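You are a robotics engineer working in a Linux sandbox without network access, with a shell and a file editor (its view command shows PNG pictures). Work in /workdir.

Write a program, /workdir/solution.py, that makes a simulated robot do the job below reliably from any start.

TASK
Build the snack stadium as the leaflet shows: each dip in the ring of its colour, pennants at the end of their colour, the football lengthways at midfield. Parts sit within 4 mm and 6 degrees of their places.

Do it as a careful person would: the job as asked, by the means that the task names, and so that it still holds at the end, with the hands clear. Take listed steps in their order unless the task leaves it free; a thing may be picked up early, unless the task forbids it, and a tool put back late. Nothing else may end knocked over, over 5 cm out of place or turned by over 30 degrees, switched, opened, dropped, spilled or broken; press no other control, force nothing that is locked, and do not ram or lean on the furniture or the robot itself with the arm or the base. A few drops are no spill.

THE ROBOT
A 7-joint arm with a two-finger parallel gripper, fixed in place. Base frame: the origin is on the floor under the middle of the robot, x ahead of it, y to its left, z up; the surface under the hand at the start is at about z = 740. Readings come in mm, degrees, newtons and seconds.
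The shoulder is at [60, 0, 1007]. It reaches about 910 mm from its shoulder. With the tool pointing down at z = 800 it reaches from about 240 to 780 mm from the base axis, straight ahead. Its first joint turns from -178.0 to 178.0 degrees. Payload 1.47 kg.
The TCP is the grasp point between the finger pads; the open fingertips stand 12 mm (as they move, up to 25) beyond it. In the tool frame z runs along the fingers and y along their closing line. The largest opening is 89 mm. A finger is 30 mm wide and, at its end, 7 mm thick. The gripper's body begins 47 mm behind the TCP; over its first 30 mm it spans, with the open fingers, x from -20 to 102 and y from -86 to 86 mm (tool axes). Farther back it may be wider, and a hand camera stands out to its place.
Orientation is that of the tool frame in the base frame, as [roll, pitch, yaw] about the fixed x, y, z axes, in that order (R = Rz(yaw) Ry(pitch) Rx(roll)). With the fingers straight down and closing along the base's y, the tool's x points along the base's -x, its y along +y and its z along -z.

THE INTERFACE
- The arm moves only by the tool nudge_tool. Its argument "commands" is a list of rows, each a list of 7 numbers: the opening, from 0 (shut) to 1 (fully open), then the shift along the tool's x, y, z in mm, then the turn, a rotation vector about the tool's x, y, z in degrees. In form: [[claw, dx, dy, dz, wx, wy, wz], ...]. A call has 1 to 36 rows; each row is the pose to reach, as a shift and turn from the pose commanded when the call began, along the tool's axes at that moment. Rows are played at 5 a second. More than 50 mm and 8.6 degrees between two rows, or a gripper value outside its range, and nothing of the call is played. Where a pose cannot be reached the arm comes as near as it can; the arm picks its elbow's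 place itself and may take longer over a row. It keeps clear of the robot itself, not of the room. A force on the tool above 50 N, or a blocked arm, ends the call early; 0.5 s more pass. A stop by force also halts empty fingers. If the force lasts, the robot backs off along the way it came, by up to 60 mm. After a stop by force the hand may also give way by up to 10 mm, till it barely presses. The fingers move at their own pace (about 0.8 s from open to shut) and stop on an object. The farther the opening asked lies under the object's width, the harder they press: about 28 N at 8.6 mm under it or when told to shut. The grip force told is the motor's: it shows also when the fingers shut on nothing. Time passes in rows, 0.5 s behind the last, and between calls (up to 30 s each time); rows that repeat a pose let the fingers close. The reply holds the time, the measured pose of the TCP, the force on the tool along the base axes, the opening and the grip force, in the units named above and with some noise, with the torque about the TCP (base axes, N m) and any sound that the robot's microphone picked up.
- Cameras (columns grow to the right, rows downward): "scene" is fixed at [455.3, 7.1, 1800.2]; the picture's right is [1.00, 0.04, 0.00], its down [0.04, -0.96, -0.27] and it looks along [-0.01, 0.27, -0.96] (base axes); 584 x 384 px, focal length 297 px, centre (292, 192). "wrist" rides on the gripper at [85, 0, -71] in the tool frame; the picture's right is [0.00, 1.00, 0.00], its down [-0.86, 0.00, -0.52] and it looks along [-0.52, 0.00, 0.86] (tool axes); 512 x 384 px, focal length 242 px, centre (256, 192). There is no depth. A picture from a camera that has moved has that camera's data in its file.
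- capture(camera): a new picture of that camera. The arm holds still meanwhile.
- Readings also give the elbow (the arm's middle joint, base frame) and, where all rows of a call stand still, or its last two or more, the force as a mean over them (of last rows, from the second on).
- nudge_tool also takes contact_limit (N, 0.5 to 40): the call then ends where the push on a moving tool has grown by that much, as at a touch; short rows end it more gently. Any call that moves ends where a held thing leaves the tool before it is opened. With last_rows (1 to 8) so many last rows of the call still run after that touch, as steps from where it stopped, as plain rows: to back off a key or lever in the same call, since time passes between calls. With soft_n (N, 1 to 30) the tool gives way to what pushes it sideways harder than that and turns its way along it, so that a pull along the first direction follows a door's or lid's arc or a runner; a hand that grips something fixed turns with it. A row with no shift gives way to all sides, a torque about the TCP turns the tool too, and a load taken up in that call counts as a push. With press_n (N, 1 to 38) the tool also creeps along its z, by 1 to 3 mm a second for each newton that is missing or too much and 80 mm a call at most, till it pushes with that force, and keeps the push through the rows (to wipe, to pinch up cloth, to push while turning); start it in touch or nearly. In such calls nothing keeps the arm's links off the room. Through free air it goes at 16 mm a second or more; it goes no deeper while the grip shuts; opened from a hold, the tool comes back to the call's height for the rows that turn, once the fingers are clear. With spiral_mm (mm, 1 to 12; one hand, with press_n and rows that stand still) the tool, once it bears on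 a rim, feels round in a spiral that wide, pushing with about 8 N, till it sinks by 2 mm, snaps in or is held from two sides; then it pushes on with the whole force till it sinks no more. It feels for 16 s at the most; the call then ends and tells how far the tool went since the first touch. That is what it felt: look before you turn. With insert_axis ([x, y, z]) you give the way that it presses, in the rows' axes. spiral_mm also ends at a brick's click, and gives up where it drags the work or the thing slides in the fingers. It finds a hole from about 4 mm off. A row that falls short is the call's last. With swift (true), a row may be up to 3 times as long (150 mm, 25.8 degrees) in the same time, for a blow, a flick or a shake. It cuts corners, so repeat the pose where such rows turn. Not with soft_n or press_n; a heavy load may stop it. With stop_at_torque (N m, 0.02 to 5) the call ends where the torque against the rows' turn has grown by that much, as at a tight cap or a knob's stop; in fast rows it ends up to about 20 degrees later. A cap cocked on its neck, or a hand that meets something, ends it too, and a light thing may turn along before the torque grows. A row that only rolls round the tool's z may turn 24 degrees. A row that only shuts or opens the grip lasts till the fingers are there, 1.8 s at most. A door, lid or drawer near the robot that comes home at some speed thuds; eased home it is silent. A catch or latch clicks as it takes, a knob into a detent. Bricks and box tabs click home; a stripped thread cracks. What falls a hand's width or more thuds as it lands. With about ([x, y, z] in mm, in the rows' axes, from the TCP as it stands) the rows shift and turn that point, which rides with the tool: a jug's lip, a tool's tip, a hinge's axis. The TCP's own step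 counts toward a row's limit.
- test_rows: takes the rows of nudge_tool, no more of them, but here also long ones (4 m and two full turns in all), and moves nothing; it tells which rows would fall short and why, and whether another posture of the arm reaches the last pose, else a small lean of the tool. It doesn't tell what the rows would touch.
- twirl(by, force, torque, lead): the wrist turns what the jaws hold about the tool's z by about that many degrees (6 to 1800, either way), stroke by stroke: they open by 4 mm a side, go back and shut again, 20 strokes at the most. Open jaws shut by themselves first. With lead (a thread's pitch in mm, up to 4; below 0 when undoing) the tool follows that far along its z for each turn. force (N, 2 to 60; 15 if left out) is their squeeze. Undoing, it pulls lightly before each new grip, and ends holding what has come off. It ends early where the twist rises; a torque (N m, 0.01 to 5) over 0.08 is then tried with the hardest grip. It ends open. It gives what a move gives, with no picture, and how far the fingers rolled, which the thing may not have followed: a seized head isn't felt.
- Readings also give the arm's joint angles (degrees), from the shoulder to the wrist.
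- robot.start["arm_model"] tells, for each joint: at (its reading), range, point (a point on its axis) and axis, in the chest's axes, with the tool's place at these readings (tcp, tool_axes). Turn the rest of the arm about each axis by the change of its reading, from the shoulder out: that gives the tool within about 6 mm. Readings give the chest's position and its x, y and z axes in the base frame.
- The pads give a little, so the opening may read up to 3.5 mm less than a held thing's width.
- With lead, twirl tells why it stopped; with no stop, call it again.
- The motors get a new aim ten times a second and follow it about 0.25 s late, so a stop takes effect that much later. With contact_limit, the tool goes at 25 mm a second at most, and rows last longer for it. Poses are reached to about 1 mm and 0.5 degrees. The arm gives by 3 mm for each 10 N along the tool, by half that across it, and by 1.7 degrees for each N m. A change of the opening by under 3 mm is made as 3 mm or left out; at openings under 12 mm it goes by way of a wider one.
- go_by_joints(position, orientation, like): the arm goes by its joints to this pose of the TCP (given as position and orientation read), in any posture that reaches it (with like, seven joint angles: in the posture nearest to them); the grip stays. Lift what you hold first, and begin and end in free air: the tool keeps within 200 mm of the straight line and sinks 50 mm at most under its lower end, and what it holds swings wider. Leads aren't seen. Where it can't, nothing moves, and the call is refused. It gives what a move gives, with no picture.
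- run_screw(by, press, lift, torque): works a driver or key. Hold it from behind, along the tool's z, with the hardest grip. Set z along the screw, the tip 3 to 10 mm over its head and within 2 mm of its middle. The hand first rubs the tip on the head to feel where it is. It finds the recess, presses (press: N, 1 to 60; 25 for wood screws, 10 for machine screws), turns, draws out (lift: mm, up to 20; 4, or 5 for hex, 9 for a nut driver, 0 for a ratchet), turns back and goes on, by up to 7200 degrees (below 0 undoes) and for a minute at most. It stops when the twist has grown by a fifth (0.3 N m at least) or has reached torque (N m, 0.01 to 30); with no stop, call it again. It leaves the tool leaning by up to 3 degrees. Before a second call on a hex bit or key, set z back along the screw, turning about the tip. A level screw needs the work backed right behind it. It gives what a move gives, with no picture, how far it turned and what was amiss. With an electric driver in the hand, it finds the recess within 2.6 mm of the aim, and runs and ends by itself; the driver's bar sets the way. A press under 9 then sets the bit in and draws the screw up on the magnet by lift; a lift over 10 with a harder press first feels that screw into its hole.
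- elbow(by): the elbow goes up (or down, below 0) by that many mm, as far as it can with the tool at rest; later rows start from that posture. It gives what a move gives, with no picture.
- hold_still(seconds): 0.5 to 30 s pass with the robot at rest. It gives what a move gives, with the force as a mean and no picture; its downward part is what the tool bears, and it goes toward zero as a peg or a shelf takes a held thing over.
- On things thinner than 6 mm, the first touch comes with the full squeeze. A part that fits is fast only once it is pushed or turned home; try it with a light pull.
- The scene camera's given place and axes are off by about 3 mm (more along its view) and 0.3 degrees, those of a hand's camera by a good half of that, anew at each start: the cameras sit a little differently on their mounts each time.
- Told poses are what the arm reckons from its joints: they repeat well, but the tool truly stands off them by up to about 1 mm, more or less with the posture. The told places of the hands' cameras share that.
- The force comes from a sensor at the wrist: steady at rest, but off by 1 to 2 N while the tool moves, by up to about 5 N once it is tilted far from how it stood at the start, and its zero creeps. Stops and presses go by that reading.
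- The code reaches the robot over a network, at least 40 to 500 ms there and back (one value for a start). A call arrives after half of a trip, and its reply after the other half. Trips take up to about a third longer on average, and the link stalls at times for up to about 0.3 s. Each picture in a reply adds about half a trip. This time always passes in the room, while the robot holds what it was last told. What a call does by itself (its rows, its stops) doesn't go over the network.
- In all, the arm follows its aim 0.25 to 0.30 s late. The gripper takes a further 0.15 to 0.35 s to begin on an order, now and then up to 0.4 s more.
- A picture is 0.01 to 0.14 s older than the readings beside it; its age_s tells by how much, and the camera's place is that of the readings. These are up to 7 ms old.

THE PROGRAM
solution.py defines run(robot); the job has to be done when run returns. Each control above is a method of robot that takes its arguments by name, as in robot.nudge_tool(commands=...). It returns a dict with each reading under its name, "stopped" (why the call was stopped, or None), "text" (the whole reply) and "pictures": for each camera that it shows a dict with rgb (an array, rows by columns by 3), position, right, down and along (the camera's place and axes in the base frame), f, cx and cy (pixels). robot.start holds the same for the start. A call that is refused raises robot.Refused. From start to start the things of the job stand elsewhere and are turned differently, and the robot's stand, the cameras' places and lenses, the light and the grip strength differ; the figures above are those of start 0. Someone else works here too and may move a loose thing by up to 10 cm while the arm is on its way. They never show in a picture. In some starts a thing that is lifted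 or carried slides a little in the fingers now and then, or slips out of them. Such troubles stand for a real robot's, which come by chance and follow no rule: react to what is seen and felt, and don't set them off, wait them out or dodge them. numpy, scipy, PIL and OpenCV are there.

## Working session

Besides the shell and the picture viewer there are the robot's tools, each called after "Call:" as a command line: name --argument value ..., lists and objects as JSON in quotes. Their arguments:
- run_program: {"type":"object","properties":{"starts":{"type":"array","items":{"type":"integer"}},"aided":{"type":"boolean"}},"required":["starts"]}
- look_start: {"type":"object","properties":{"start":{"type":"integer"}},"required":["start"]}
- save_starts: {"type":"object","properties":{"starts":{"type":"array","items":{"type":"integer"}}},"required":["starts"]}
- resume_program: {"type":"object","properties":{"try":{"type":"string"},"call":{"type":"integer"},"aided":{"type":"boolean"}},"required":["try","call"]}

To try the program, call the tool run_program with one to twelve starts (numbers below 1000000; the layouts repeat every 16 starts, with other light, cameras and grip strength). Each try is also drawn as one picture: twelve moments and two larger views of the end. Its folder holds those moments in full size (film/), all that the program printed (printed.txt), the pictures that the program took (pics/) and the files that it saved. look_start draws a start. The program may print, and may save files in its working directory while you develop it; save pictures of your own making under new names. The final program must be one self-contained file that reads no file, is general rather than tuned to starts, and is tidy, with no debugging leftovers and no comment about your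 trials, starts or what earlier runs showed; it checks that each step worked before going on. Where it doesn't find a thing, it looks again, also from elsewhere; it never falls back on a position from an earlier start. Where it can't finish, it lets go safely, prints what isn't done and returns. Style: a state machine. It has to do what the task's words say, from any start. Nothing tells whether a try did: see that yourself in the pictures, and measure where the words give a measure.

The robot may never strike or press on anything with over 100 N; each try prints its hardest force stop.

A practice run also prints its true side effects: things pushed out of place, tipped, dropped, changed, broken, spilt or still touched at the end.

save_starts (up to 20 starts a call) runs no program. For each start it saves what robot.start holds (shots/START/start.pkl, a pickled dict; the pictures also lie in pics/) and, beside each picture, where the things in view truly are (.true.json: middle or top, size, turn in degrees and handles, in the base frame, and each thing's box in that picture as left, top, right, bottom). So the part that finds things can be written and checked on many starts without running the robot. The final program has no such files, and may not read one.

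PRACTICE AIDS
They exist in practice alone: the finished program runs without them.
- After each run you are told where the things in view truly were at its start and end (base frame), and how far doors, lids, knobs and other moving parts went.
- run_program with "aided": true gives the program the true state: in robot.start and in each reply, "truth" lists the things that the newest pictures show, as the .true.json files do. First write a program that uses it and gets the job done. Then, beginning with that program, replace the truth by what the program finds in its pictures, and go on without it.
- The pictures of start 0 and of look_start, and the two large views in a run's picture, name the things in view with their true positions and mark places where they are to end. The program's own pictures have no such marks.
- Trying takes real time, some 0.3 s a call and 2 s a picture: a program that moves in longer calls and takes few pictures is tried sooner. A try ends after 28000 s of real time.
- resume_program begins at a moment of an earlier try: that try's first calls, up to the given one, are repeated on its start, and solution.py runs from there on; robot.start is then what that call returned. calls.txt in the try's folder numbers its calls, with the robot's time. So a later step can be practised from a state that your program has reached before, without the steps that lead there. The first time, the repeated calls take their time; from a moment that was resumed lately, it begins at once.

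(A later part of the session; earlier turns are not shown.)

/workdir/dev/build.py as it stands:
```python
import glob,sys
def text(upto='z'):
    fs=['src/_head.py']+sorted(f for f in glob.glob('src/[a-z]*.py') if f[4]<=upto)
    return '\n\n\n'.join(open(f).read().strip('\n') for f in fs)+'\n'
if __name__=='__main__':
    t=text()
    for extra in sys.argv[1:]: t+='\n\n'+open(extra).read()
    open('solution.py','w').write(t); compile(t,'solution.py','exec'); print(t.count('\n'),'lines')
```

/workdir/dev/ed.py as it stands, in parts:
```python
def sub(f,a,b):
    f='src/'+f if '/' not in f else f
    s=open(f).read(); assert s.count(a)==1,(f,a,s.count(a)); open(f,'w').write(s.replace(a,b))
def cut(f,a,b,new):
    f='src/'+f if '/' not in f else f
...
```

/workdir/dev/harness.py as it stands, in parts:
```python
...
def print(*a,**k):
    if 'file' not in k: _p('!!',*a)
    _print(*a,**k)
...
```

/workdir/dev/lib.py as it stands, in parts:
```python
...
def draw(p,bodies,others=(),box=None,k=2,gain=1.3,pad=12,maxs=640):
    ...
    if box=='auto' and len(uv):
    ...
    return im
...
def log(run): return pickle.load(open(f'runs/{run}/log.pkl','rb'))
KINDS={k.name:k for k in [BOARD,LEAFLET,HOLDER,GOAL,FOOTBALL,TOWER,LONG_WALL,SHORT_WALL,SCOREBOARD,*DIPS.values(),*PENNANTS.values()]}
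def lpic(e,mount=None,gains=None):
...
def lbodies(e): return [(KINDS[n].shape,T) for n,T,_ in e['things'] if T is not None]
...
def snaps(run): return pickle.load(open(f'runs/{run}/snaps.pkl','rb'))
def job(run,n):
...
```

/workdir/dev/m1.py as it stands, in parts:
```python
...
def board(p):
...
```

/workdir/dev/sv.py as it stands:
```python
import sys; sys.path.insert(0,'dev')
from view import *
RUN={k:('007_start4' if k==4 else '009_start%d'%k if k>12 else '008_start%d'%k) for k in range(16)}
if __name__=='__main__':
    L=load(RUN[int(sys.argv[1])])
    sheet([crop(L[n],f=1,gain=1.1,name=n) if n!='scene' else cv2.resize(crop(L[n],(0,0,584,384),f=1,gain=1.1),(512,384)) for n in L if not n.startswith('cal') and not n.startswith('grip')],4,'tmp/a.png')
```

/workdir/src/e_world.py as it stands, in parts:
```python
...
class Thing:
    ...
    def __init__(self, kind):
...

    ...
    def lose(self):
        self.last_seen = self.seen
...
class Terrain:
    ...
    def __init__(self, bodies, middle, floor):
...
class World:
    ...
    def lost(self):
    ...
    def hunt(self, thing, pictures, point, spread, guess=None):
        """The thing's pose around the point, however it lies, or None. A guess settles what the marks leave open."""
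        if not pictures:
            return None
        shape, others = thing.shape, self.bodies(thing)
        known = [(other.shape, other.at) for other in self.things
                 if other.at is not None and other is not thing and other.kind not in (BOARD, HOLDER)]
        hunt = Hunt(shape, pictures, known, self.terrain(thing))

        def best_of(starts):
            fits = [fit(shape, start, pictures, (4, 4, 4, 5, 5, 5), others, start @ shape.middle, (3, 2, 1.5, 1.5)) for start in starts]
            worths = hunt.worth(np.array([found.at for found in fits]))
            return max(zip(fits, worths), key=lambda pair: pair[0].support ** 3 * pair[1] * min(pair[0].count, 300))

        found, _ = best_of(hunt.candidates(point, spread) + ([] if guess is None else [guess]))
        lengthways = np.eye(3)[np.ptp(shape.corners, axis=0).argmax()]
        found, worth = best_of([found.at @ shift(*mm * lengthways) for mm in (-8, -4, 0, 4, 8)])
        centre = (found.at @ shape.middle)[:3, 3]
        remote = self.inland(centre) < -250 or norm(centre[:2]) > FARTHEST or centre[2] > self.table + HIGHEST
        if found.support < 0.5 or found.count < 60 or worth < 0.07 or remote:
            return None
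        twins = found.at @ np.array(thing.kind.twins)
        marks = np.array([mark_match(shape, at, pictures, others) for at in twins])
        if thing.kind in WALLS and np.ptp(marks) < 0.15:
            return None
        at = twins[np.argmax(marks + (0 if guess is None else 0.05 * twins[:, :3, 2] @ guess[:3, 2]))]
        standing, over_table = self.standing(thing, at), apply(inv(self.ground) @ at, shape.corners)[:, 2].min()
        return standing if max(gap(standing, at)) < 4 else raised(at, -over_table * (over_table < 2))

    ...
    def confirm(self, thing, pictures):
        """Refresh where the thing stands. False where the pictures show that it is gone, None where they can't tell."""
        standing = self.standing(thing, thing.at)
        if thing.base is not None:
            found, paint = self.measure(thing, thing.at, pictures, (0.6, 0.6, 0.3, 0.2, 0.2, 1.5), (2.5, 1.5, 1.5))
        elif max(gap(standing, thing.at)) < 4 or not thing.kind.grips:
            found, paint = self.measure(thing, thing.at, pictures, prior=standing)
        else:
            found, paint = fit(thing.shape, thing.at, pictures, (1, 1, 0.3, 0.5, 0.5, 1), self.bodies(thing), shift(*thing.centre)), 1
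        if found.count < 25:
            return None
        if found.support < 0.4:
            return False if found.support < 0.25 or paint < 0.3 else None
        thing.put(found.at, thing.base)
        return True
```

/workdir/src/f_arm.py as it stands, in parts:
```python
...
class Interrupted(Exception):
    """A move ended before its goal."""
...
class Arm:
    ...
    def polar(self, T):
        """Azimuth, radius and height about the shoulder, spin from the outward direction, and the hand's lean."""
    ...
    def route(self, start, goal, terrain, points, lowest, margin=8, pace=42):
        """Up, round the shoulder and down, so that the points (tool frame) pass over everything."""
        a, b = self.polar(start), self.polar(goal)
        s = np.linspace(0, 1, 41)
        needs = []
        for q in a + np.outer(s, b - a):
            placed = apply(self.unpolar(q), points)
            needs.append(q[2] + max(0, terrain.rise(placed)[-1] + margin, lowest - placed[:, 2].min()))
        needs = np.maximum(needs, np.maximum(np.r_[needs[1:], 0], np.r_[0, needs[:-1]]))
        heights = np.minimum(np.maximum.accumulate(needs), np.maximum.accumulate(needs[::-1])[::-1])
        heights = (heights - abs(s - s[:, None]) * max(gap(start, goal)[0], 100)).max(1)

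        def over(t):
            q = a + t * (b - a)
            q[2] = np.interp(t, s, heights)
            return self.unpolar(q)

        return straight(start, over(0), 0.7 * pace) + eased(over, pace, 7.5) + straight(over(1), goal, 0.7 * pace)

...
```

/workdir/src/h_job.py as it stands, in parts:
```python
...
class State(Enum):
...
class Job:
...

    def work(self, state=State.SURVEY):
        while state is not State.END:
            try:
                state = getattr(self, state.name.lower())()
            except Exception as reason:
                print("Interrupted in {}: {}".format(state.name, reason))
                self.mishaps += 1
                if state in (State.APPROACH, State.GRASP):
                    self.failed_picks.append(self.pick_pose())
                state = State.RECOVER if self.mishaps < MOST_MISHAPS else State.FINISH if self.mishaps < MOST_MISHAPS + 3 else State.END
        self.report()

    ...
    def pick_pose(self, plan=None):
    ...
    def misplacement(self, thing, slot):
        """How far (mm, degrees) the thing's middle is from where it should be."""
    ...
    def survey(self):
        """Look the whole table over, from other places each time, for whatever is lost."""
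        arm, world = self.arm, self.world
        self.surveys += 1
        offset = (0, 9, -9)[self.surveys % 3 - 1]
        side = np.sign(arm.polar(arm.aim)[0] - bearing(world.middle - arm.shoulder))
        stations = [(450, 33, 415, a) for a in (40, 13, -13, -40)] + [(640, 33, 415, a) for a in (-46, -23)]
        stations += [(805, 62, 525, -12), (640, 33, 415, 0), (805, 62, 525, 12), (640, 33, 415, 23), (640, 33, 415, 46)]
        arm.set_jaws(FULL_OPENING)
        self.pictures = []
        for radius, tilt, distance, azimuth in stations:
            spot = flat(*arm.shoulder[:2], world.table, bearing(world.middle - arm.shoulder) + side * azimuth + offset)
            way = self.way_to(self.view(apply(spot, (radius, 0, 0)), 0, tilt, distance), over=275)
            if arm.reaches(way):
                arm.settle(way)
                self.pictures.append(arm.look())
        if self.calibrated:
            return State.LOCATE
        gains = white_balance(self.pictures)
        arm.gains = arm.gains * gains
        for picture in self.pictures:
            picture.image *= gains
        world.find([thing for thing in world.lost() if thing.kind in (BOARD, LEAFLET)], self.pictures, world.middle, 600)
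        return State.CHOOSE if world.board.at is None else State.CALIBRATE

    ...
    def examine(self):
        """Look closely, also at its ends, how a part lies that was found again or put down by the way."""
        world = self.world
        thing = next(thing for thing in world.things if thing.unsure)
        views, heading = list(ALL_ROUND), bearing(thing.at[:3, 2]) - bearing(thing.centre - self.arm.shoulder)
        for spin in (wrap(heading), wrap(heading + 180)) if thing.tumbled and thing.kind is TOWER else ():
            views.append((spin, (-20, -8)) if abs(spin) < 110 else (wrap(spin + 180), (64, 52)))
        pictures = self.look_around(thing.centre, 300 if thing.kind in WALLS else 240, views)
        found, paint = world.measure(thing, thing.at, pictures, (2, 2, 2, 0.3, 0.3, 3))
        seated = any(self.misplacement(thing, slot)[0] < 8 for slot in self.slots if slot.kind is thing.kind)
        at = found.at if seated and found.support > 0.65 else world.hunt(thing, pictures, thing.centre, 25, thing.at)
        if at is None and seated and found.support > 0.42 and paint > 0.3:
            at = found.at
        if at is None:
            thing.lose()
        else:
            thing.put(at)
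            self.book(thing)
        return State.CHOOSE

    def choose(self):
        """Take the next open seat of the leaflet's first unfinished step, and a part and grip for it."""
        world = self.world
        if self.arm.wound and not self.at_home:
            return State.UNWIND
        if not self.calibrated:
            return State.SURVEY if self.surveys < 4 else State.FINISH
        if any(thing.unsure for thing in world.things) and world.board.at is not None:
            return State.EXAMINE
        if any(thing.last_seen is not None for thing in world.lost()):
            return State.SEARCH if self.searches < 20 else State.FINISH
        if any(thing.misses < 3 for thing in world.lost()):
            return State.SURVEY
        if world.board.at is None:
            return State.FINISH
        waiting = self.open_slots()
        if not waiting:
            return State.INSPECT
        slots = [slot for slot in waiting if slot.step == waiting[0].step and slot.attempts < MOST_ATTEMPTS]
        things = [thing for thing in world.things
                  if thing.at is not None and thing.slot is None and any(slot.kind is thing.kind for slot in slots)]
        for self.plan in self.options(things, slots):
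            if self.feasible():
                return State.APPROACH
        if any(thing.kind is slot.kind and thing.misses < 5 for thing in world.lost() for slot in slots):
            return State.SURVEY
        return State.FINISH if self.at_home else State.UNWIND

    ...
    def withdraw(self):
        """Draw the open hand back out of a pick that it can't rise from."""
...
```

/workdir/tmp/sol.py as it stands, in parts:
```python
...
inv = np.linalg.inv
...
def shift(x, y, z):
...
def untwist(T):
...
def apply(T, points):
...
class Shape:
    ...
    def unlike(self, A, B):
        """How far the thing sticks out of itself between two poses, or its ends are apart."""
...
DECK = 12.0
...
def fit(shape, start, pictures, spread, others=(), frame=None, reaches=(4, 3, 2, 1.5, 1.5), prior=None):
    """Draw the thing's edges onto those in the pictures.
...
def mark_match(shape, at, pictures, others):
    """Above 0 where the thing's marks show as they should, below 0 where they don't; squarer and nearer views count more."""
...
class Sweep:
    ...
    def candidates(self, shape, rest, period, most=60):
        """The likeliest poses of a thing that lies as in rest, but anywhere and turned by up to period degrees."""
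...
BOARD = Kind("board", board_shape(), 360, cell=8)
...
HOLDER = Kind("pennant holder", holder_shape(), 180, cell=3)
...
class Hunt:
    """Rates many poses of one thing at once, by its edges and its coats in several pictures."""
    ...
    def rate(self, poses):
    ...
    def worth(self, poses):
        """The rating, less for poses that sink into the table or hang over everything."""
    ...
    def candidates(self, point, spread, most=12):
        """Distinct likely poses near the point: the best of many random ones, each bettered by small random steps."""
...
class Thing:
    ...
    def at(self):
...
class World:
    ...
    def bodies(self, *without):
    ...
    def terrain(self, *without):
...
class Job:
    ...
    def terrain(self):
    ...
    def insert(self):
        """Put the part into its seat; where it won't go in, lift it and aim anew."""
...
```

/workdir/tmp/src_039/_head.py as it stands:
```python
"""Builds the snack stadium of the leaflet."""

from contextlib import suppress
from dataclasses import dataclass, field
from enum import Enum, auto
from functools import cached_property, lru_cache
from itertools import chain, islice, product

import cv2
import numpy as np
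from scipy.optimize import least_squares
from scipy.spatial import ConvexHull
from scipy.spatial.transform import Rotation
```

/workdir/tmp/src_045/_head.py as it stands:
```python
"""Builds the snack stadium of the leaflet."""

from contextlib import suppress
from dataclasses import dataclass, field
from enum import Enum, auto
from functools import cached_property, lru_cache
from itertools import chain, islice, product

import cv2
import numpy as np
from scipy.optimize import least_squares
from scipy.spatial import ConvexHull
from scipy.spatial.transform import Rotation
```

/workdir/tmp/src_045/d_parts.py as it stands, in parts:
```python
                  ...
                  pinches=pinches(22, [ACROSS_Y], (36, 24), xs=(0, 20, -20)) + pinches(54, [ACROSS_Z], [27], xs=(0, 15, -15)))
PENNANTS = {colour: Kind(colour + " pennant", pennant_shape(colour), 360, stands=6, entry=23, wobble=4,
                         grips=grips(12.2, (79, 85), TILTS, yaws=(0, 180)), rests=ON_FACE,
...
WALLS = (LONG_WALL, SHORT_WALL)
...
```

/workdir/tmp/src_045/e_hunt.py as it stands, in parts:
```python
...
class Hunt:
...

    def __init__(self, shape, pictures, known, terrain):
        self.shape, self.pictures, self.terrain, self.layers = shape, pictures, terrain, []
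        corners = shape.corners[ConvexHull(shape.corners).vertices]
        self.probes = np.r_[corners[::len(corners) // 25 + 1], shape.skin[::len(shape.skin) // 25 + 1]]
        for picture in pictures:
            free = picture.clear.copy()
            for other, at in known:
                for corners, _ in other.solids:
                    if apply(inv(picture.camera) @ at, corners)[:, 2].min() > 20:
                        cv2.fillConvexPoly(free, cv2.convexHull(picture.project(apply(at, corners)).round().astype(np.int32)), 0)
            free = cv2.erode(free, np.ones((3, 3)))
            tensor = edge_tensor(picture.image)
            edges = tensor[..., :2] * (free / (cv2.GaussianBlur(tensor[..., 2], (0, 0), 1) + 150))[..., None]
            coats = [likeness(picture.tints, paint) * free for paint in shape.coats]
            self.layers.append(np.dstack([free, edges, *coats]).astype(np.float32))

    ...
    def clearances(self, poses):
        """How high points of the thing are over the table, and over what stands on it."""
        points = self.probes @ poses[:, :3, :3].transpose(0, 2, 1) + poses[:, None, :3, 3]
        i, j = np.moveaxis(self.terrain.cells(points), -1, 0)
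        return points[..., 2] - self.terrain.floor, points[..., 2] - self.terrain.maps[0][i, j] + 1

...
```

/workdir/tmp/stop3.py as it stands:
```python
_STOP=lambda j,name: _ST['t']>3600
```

```bash
cd /workdir && awk '$1>=1898 && $1<=1929' runs/047_start38/debug.txt | grep -v "^.\{9\} *c[0-9]" | cut -c1-150; awk '$1>=953 && $1<=971' runs/047_start38/debug.txt | cut -c1-150; awk '$1>=865 && $1<=890' runs/047_start38/debug.txt | cut -c1-150; awk '$1>=1120 && $1<=1160' runs/047_start34/debug.txt | cut -c1-150;  python - <<'E'
import sys; sys.path.insert(0,'dev')
from lib import *
for run in ['047_start38','047_start37','047_start31','047_start35']:
    L=log(run)
    z=[round(t['centre'][2],1) for e in L if e['truth'] and e['state'] in('verify','examine','inspect') for t in e['truth'] if 'pennant' in t['name']]
    print(run,sorted(set(z)))
E
```

```text
1898.0 RELEASE call 903 [ 21  47  39  79   1  59 -86]
1902.8 VERIFY call 905
1902.8    pic 255 call 906
1902.8      fit board s0.85 p0.57 n146 [-0.41  0.49  0.28 -0.02  0.02 -0.07]
1902.8      fit blue pennant s0.33 p0.35 n198 [-0.4   0.32  0.01 -0.08 -0.01 -0.07]
1902.8      fit blue pennant s0.33 p0.35 n196 [-0.64 -0.4   0.38 -0.03 -0.01 -0.12]
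1902.8    placed blue pennant [-0.99  1.04 -2.71 -0.06  0.04 -0.05] BAD
1902.8 CHOOSE call 906 [ 21  43  40  74   2  67 -83]
1902.8 EXAMINE call 906
1908.9    pic 256 call 910
1914.2    pic 257 call 913
1918.8    pic 258 call 916
1923.3    pic 259 call 919
1928.6    pic 260 call 922
1928.6      fit blue pennant s0.46 p0.59 n847 [-0.27 -0.19  1.87 -0.03  0.04  2.3 ]
1928.6      hunt blue pennant 25 pics 5 [388.  492.2 750.7] u[-0.44 -0.9   0.06] marks [0.] cpu 5 []
1928.6 CHOOSE call 922 [ 44  40  16  58  -5  82 100]
1928.6    the orange pennant at (150, 110) on the board cost 2.9 grip 2.4 pick 0.2 place 0.3 open 32/32 at [-6.88 -0.   76.83] w 12  back 0 0 pick [ 1
1928.6 APPROACH call 923
 953.6    pic 135 call 483
 953.6      fit long wall s0.58 p0.08 n1809 [ 0.01 -0.14 -0.36  0.14 -0.09  0.03]
 953.6      hunt long wall 25 pics 5 [271.6 399.9 830.3] u[-0.88  0.48 -0.06] marks [ 2.48 -2.5 ] cpu 5 [([271.0, 400.0, 830.0], 90)]
 953.6 CHOOSE call 483 [112  -8 -38 114 -10  73 -85]
 953.6    the long wall at (0, 110) on the board cost 20.9 grip 5.0 pick 14.5 place 1.3 open 26/26 at [31.5  -0.   65.13] w 6  back 32 0 pick [ 66. 48
 953.6 APPROACH call 484
 970.2    pic 136 call 486
 970.2 CHOOSE call 486 [100  22   2 118 -78 105  49]
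 970.2 SEARCH call 486
 865.8    pic 122 call 442
 865.8      fit long wall s0.52 p0.09 n1811 [0.26 0.23 0.37 0.17 0.03 0.26]
 865.8      hunt long wall 25 pics 5 [264.4 416.9 806.8] u[-0.36  0.2   0.91] marks [ 0.25 -0.48] cpu 5 []
 865.8 CHOOSE call 442 [ 42  -6  11 114   6  73  88]
 865.8    the long wall at (0, 110) on the board cost 6.4 grip 5.0 pick 0.0 place 1.3 open 26/26 at [31.5  -0.   65.13] w 6  back 8 0 pick [ 66. 497. 
 865.8 APPROACH call 443
 882.2    pic 123 call 445
 885.2    pic 124 call 448
 889.1    pic 125 call 451
 889.1 CHOOSE call 451 [ 52   9  21 133 -60  34  54]
 889.1 SEARCH call 451
1120.4    c554 8 pr8.7so1.4 [ 0.1   0.5  -1.99 -0.32  0.09 -0.21] F[-1.13 -1.41  9.4 ] M[-0.13 -0.05 -0.03] w11.6 g28 
1122.7    c555 8 pr3.7so1.4 [-0.39 -0.44 -2.2   0.27  0.19  0.3 ] F[1.27 0.85 3.2 ] M[ 0.04 -0.12 -0.02] w11.6 g28 
1122.7 RELEASE call 555 [ 76  32 -52 104  19  53  63]
1124.7    c556 4  z878.5 F[-0.4, 0.6, 0.6] M[-0.09, -0.04, -0.02] w32.3 g0 
1127.6    c557 11  z946.5 F[-0.1, -0.1, 0.6] M[0.02, 0.0, -0.02] w32.3 g0 
1127.6 VERIFY call 557
1127.6    pic 148 call 558
1127.6      fit board s0.95 p0.90 n186 [ 0.82  0.58  0.48  0.    0.01 -0.15]
1127.6      fit orange pennant s0.55 p0.45 n185 [-0.75 -0.45  0.04 -0.04 -0.03  0.79]
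1127.6      fit orange pennant s0.52 p0.45 n185 [-0.25  0.33  1.05 -0.15 -0.03  0.45]
1127.6    placed orange pennant [-2.4  -0.68 -2.66  0.26  0.19  0.44] BAD
1127.6 CHOOSE call 558 [ 78  27 -55  99  14  62  65]
1127.6 EXAMINE call 558
1134.0    pic 149 call 562
1139.3    pic 150 call 565
1144.2    pic 151 call 568
1149.4    pic 152 call 571
1154.8    pic 153 call 574
1154.8      fit orange pennant s0.57 p0.51 n813 [-0.38  0.92  1.58 -0.04  0.09 -0.15]
1154.8      hunt orange pennant 25 pics 5 [561.  265.5 847.7] u[ 0.   -0.01  1.  ] marks [0.] cpu 5 []
1154.8 CHOOSE call 574 [ 156  -42 -100   89  -46   86  -69]
1154.8 UNWIND call 574 [ 156  -42 -100   89  -46   86  -69]
047_start38 []
047_start37 [791.0]
047_start31 [791.0, 847.0]
047_start35 [791.0, 847.0]
```

```bash
cd /workdir && cat > tmp/p1.py <<'E'
import sys; sys.path.insert(0,'dev')
from lib import *
run=sys.argv[1]; L=log(run); ims=[]
for i in map(int,sys.argv[2:]):
    e=L[i]; p=lpic(e); n,T,_=e['things'][e['cur']]; B=lbodies(e); s=KINDS[n].shape
    oth=[b for b in B if b[1] is not T]
    f=fit(s,T,[p],(1,1,.3,.5,.5,1),oth,shift(*(T@s.middle)[:3,3])); print(i,n,f.support,f.count,untwist(inv(T)@f.at))
    f=fit(s,T,[p],(2,2,2,3,3,2),oth,shift(*(T@s.middle)[:3,3]),reaches=(8,6,4,3,2,1.5)); print('  free',f.support,f.count,untwist(inv(T)@f.at))
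    ims.append(draw(p,[(s,T)],oth,k=1.5,gain=1.5))
cv2.imwrite('tmp/o.png',np.hstack(ims))
E
python tmp/p1.py 047_start38 122 136
```

```text
122 long wall 0.44496724 380 [-0.1  -0.07  0.22 -0.2   0.16 -0.03]
  free 0.74614304 380 [ 0.9  -1.67 -0.62 -3.6  -0.21  0.87]
136 long wall 0.124031454 89 [-0.29 -0.02  0.17 -0.02  0.59  0.13]
  free 0.85467076 88 [ 0.03 -1.81  1.18 -1.23 -0.08 -0.18]
```

View /workdir/tmp/o.png

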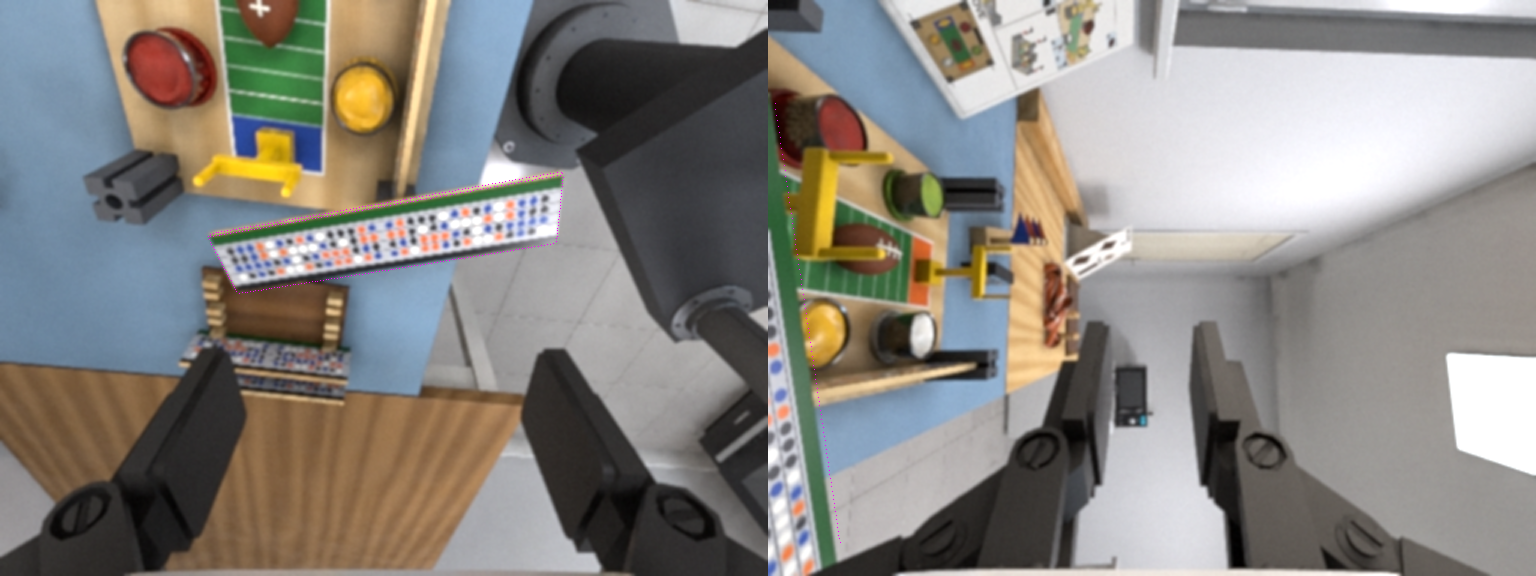

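```bash
cd /workdir && cat > tmp/h9.py <<'E'
import sys; sys.path.insert(0,'dev')
from lib import *
import sol
run=sys.argv[1]; n=int(sys.argv[2]); L=log(run); S=snaps(run); print(S[n]['state']); j=job(run,n); W=j.world
nxt=min(k for k in S if k>n); pics=[lpic(e) for e in L if n<e['n']<=nxt]; thing=W.things[S[n]['unsure'].index(True)]
shape,others=thing.shape,W.bodies(thing)
known=[(o.shape,o.at) for o in W.things if o.at is not None and o is not thing and o.kind not in (BOARD,HOLDER)]
hunt=Hunt(shape,pics,known,W.terrain(thing))
for start in hunt.candidates(thing.centre,25)+[thing.at]:
    f=fit(shape,start,pics,(4,4,4,5,5,5),others,start@shape.middle,(3,2,1.5,1.5)); w=hunt.worth(f.at[None])[0]; r=hunt.rate(f.at[None])[0]
    print((f.at@shape.middle)[:3,3],f.at[:3,2],'s%.2f n%d w%.3f r%.3f'%(f.support,f.count,w,r),'score %.2f'%(f.support**3*w*min(f.count,300)))
E
grep -n "EXAMINE" runs/047_start38/debug.txt | head -4;  python tmp/h9.py 047_start38 $(awk '$1>=830 && /EXAMINE/{print $4; exit}' runs/047_start38/debug.txt); python tmp/h9.py 047_start38 906
```

```text
110: 215.3 EXAMINE call 109
487: 755.9 EXAMINE call 388
519: 836.7 EXAMINE call 426
549: 919.3 EXAMINE call 467
examine
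[269.67 400.54 828.6 ] [-0.89  0.46 -0.06] s0.57 n1814 w0.235 r0.235 score 13.17
[269.34 400.83 831.77] [-0.89  0.46  0.06] s0.58 n1811 w0.233 r0.234 score 13.44
[269.66 400.55 828.53] [-0.89  0.46 -0.06] s0.57 n1814 w0.225 r0.235 score 12.59
[270.07 399.46 824.63] [-0.87  0.45 -0.19] s0.57 n1921 w0.231 r0.231 score 12.75
[270.32 400.68 830.09] [-0.89  0.46  0.03] s0.58 n1811 w0.247 r0.247 score 14.62
[265.57 392.46 828.63] [-0.89  0.46 -0.06] s0.54 n1785 w0.226 r0.226 score 10.52
[264.44 416.96 806.79] [-0.36  0.2   0.91] s0.61 n1771 w0.223 r0.223 score 15.01
[264.71 391.6  831.33] [-0.88  0.45 -0.17] s0.47 n1891 w0.207 r0.207 score 6.40
[266.25 392.11 829.54] [-0.89  0.46 -0.03] s0.53 n1781 w0.219 r0.219 score 9.57
[269.64 400.57 828.44] [-0.89  0.46 -0.06] s0.58 n1814 w0.225 r0.234 score 13.03
[269.61 400.48 828.48] [-0.89  0.46 -0.06] s0.58 n1814 w0.225 r0.234 score 12.96
[271.82 399.37 827.67] [-0.87  0.44 -0.21] s0.52 n1922 w0.214 r0.214 score 9.16
[269.35 400.81 831.66] [-0.89  0.46  0.06] s0.58 n1811 w0.154 r0.201 score 9.15
examine
[417.91 463.96 753.37] [ 0.78 -0.62 -0.  ] s0.32 n451 w0.118 r0.118 score 1.12
[388.32 491.87 750.29] [-0.43 -0.9   0.03] s0.53 n494 w0.125 r0.125 score 5.64
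[415.57 471.85 772.08] [ 0.29 -0.74 -0.61] s0.28 n777 w0.115 r0.115 score 0.74
[388.19 493.62 761.59] [-0.49 -0.84 -0.23] s0.42 n555 w0.136 r0.136 score 3.08
[421.18 460.8  753.89] [ 0.71 -0.7   0.03] s0.48 n429 w0.111 r0.111 score 3.75
[387.17 493.34 750.79] [-0.44 -0.9   0.04] s0.53 n488 w0.103 r0.103 score 4.62
[399.33 484.41 764.29] [-0.62  0.69  0.37] s0.26 n614 w0.136 r0.136 score 0.69
[404.34 477.12 751.9 ] [-0.71  0.69 -0.12] s0.37 n500 w0.105 r0.105 score 1.61
[420.24 462.   769.37] [ 0.7  -0.52  0.49] s0.37 n552 w0.105 r0.109 score 1.59
[400.7  480.61 758.44] [-0.71  0.69  0.17] s0.30 n640 w0.108 r0.108 score 0.87
[390.4  492.01 755.78] [-0.54 -0.82 -0.19] s0.32 n338 w0.119 r0.119 score 1.19
[405.86 470.01 750.42] [ 0.55 -0.82 -0.13] s0.29 n548 w0.119 r0.121 score 0.89
[420.16 548.11 848.16] [-0.  0.  1.] s0.46 n842 w0.095 r0.095 score 2.83
```

```bash
cd /workdir && PYTHONPATH=dev python - <<'E'
from ed import *
H='src/h_job.py'
sub('src/e_hunt.py','''    def __init__(self, shape, pictures, known, terrain):
        self.shape, self.pictures, self.terrain, self.layers = shape, pictures, terrain, []''','''    def __init__(self, shape, pictures, known, terrain, board):
        self.shape, self.pictures, self.terrain, self.board, self.layers = shape, pictures, terrain, board, []''')
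sub('src/e_hunt.py','''"""How high points of the thing are over the table, and over what stands on it."""''','''"""How high points of the thing are over table or board, and over what stands on them."""''')
sub('src/e_hunt.py','''        return points[..., 2] - self.terrain.floor, points''','''        on_board = (abs(apply(inv(self.board), points)[..., :2]) < (160, 120)).all(-1)
        return points[..., 2] - self.terrain.floor - DECK * on_board, points''')
sub('src/e_world.py','''        hunt = Hunt(shape, pictures, known, self.terrain(thing))

        def best_of(starts):
            fits = [fit(shape, start, pictures, (4, 4, 4, 5, 5, 5), others, start @ shape.middle, (3, 2, 1.5, 1.5)) for start in starts]
            worths = hunt.worth(np.array([found.at for found in fits]))
            return max(zip(fits, worths), key=lambda pair: pair[0].support ** 3 * pair[1] * min(pair[0].count, 300))
''','''        hunt = Hunt(shape, pictures, known, self.terrain(thing), self.ground if self.board.at is None else self.board.at)

        def merit(found, worth):
            stripes = abs(mark_match(shape, found.at, pictures, others)) if thing.kind in WALLS else 0
            return found.support ** 3 * worth * min(found.count, 300) * (1 + stripes)

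        def best_of(starts):
            fits = [fit(shape, start, pictures, (4, 4, 4, 5, 5, 5), others, start @ shape.middle, (3, 2, 1.5, 1.5)) for start in starts]
            return max(zip(fits, hunt.worth(np.array([found.at for found in fits]))), key=lambda pair: merit(*pair))
''')
sub('src/e_world.py','''            found, paint = fit(thing.shape, thing.at, pictures, (1, 1, 0.3, 0.5, 0.5, 1), self.bodies(thing), shift(*thing.centre)), 1
''','''            others, frame = self.bodies(thing), shift(*thing.centre)
            found, paint = fit(thing.shape, thing.at, pictures, (1, 1, 0.3, 0.5, 0.5, 1), others, frame), 1
            if found.support < 0.4:
                loose = fit(thing.shape, thing.at, pictures, (2, 2, 2, 2, 2, 2), others, frame, (8, 6, 4, 3, 2, 1.5))
                if loose.support > 0.55 and thing.shape.unlike(loose.at, thing.at) < 4:
                    return None
''')
cut(H,'''        seated = any(self.misplacement(thing, slot)[0] < 8''','''        if at is None:
            thing.lose()
        else:''','''        off = min(self.misplacement(thing, slot)[0] for slot in self.slots if slot.kind is thing.kind)
        clear, fair = found.support > 0.65, found.support > 0.42 and paint > 0.3
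        seated = clear and off < 8 or fair and off < thing.kind.tolerance
        at = found.at if seated else world.hunt(thing, pictures, thing.centre, 25, thing.at)
        if at is None and fair and off < 8:
            at = found.at
''')
sub(H,'''            if any(thing.last_seen is not None for thing in world.lost()):
                return self.withdraw()
''','''            if any(thing.last_seen is not None for thing in world.lost()):
                self.failed_picks += [self.pick_pose()] * (plan.thing.at is None)
                return self.withdraw()
''')
sub(H,"def work(self, state=State.SURVEY):","def work(self, state=State.UNWIND):")
sub('src/d_parts.py','stands=6, entry=23, wobble=4,','stands=6, entry=25, wobble=4, tolerance=4,')
sub('src/f_arm.py','''        a, b = self.polar(start), self.polar(goal)
''','''        a, b = self.polar(start), self.polar(goal)
        if start is self.aim and abs(a[3]) > 120 and a[3] * self.joints[6] > 0:
            a[3] -= 360 * np.sign(a[3])
''')
sub('src/f_arm.py','''"""Up, round the shoulder and down, so that the points (tool frame) pass over everything."""''','''"""Up, round the shoulder and down, so that the points (tool frame) pass over everything. The last joint turns the way that it can."""''')
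sub(H,'''        if self.calibrated:
            return State.LOCATE
        gains''','''        if not self.pictures:
            raise Interrupted("no view of the table can be reached")
        if self.calibrated:
            return State.LOCATE
        gains''')
E
sed -i 's/hunt=Hunt(shape,pics,known,W.terrain(thing))/hunt=Hunt(shape,pics,known,W.terrain(thing),W.board.at)/' tmp/h9.py; sed -i 's/^for start in hunt.*/T=W.hunt(thing,pics,thing.centre,25,thing.at); print(None if T is None else ((T@shape.middle)[:3,3],T[:3,2])); sys.exit()\n&/' tmp/h9.py;  python tmp/h9.py 047_start38 426; python tmp/h9.py 047_start38 906; sed -n '/def examine/,/def choose/p' src/h_job.py; grep -n "^ *[0-9.]* SEARCH call 93" -B12 -A25 runs/047_start38/debug.txt | cut -c1-170
```

```text
examine
(array([270.27, 400.04, 829.83]), array([-0.89,  0.46, -0.05]))
examine
(array([420.2 , 548.03, 848.03]), array([-0.,  0.,  1.]))
    def examine(self):
        """Look closely, also at its ends, how a part lies that was found again or put down by the way."""
        world = self.world
        thing = next(thing for thing in world.things if thing.unsure)
        views, heading = list(ALL_ROUND), bearing(thing.at[:3, 2]) - bearing(thing.centre - self.arm.shoulder)
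        for spin in (wrap(heading), wrap(heading + 180)) if thing.tumbled and thing.kind is TOWER else ():
            views.append((spin, (-20, -8)) if abs(spin) < 110 else (wrap(spin + 180), (64, 52)))
        pictures = self.look_around(thing.centre, 300 if thing.kind in WALLS else 240, views)
        found, paint = world.measure(thing, thing.at, pictures, (2, 2, 2, 0.3, 0.3, 3))
        off = min(self.misplacement(thing, slot)[0] for slot in self.slots if slot.kind is thing.kind)
        clear, fair = found.support > 0.65, found.support > 0.42 and paint > 0.3
        seated = clear and off < 8 or fair and off < thing.kind.tolerance
        at = found.at if seated else world.hunt(thing, pictures, thing.centre, 25, thing.at)
        if at is None and fair and off < 8:
            at = found.at
        if at is None:
            thing.lose()
        else:
            thing.put(at)
            self.book(thing)
        return State.CHOOSE

    def choose(self):
83- 176.6      fit board s0.94 p0.86 n368 [ 0.36 -0.4  -0.04 -0.05  0.04  0.01]
84- 176.6      fit green dip s0.63 p0.94 n171 [-0.12  0.41 -0.25 -0.   -0.06 -0.12]
85- 176.6      fit green dip s0.67 p0.94 n171 [-0.31  0.11 -0.49  0.03 -0.01 -0.15]
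86- 176.6    placed green dip [-0.12  0.41 -0.25 -0.   -0.06 -0.12] OK
87- 176.6 CHOOSE call 87 [  6  43  42  89 -32  61  11]
88- 176.6    the yellow dip at (-62, -74) on the board cost 1.3 grip 0.0 pick 0.3 place 1.0 open 70/70 at [ 0.  0. 35.] w 50  back 0 0 pick [ 10. 591. 775.  69.   0.   0.
89- 176.6 APPROACH call 88
90- 183.0    pic 28 call 90
91- 183.0      fit yellow dip s0.71 p0.69 n193 [ 0.11 -0.59 -0.26 -0.01  0.01  0.14]
92- 188.4    pic 29 call 93
93- 188.4      fit yellow dip s0.02 p0.00 n195 [-0.65 -0.5   0.18 -0.   -0.01  0.01]
94- 188.4 CHOOSE call 93 [-26  43  45  96 -36  56 -48]
95: 188.4 SEARCH call 93
96- 194.4    pic 30 call 97
97- 199.8    pic 31 call 100
98- 204.9    pic 32 call 103
99- 210.0    pic 33 call 106
100- 215.3    pic 34 call 109
101- 215.3      fit yellow dip s0.58 p0.81 n968 [ 0.37  1.06 -0.16 -0.01  0.01  0.28]
102- 215.3      fit yellow dip s0.16 p0.24 n774 [ 0.38  0.36  0.16 -0.01 -0.   -0.26]
103- 215.3      fit yellow dip s0.12 p0.40 n552 [-0.68 -0.25  0.05  0.   -0.   -0.76]
104- 215.3      fit yellow dip s0.11 p0.22 n628 [ 0.87 -2.19 -0.02  0.    0.   -0.46]
105- 215.3      fit yellow dip s0.09 p0.15 n935 [ 1.6   0.22  0.1   0.   -0.    0.03]
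106- 215.3      fit yellow dip s0.09 p0.13 n971 [ 1.51  0.33  0.13 -0.   -0.   -0.01]
107- 215.3      hunt yellow dip 70 pics 5 [573.1  88.4 757.6] u[0. 0. 1.] marks [0.] cpu 7 [([574.0, 89.0, 758.0], 0)]
108- 215.3    lost [] cpu 9.0
109- 215.3 CHOOSE call 109 [-22  24  29  89  -7  70  98]
110- 215.3 EXAMINE call 109
111- 227.9    pic 35 call 113
112- 233.3    pic 36 call 116
113- 238.2    pic 37 call 119
114- 243.1    pic 38 call 122
115- 248.4    pic 39 call 125
116- 248.4      fit yellow dip s0.62 p0.82 n957 [-0.48 -0.06 -0.46 -0.04 -0.02 -0.37]
117- 248.4      hunt yellow dip 25 pics 5 [573.1  88.8 757.6] u[0. 0. 1.] marks [0.] cpu 4 [([574.0, 89.0, 758.0], 0)]
118- 248.4 CHOOSE call 125 [ -7  13  22 112 -12  56 -88]
119- 248.4    the yellow dip at (-62, -74) on the board cost 1.1 grip 0.0 pick 0.0 place 1.0 open 70/70 at [ 0.  0. 35.] w 50  back 0 0 pick [ 10. 521. 775.  11.   0.   0
120- 248.4 APPROACH call 126
```

```bash
cd /workdir && python dev/build.py dev/harness.py tmp/stop3.py
```

```text
2261 lines
```

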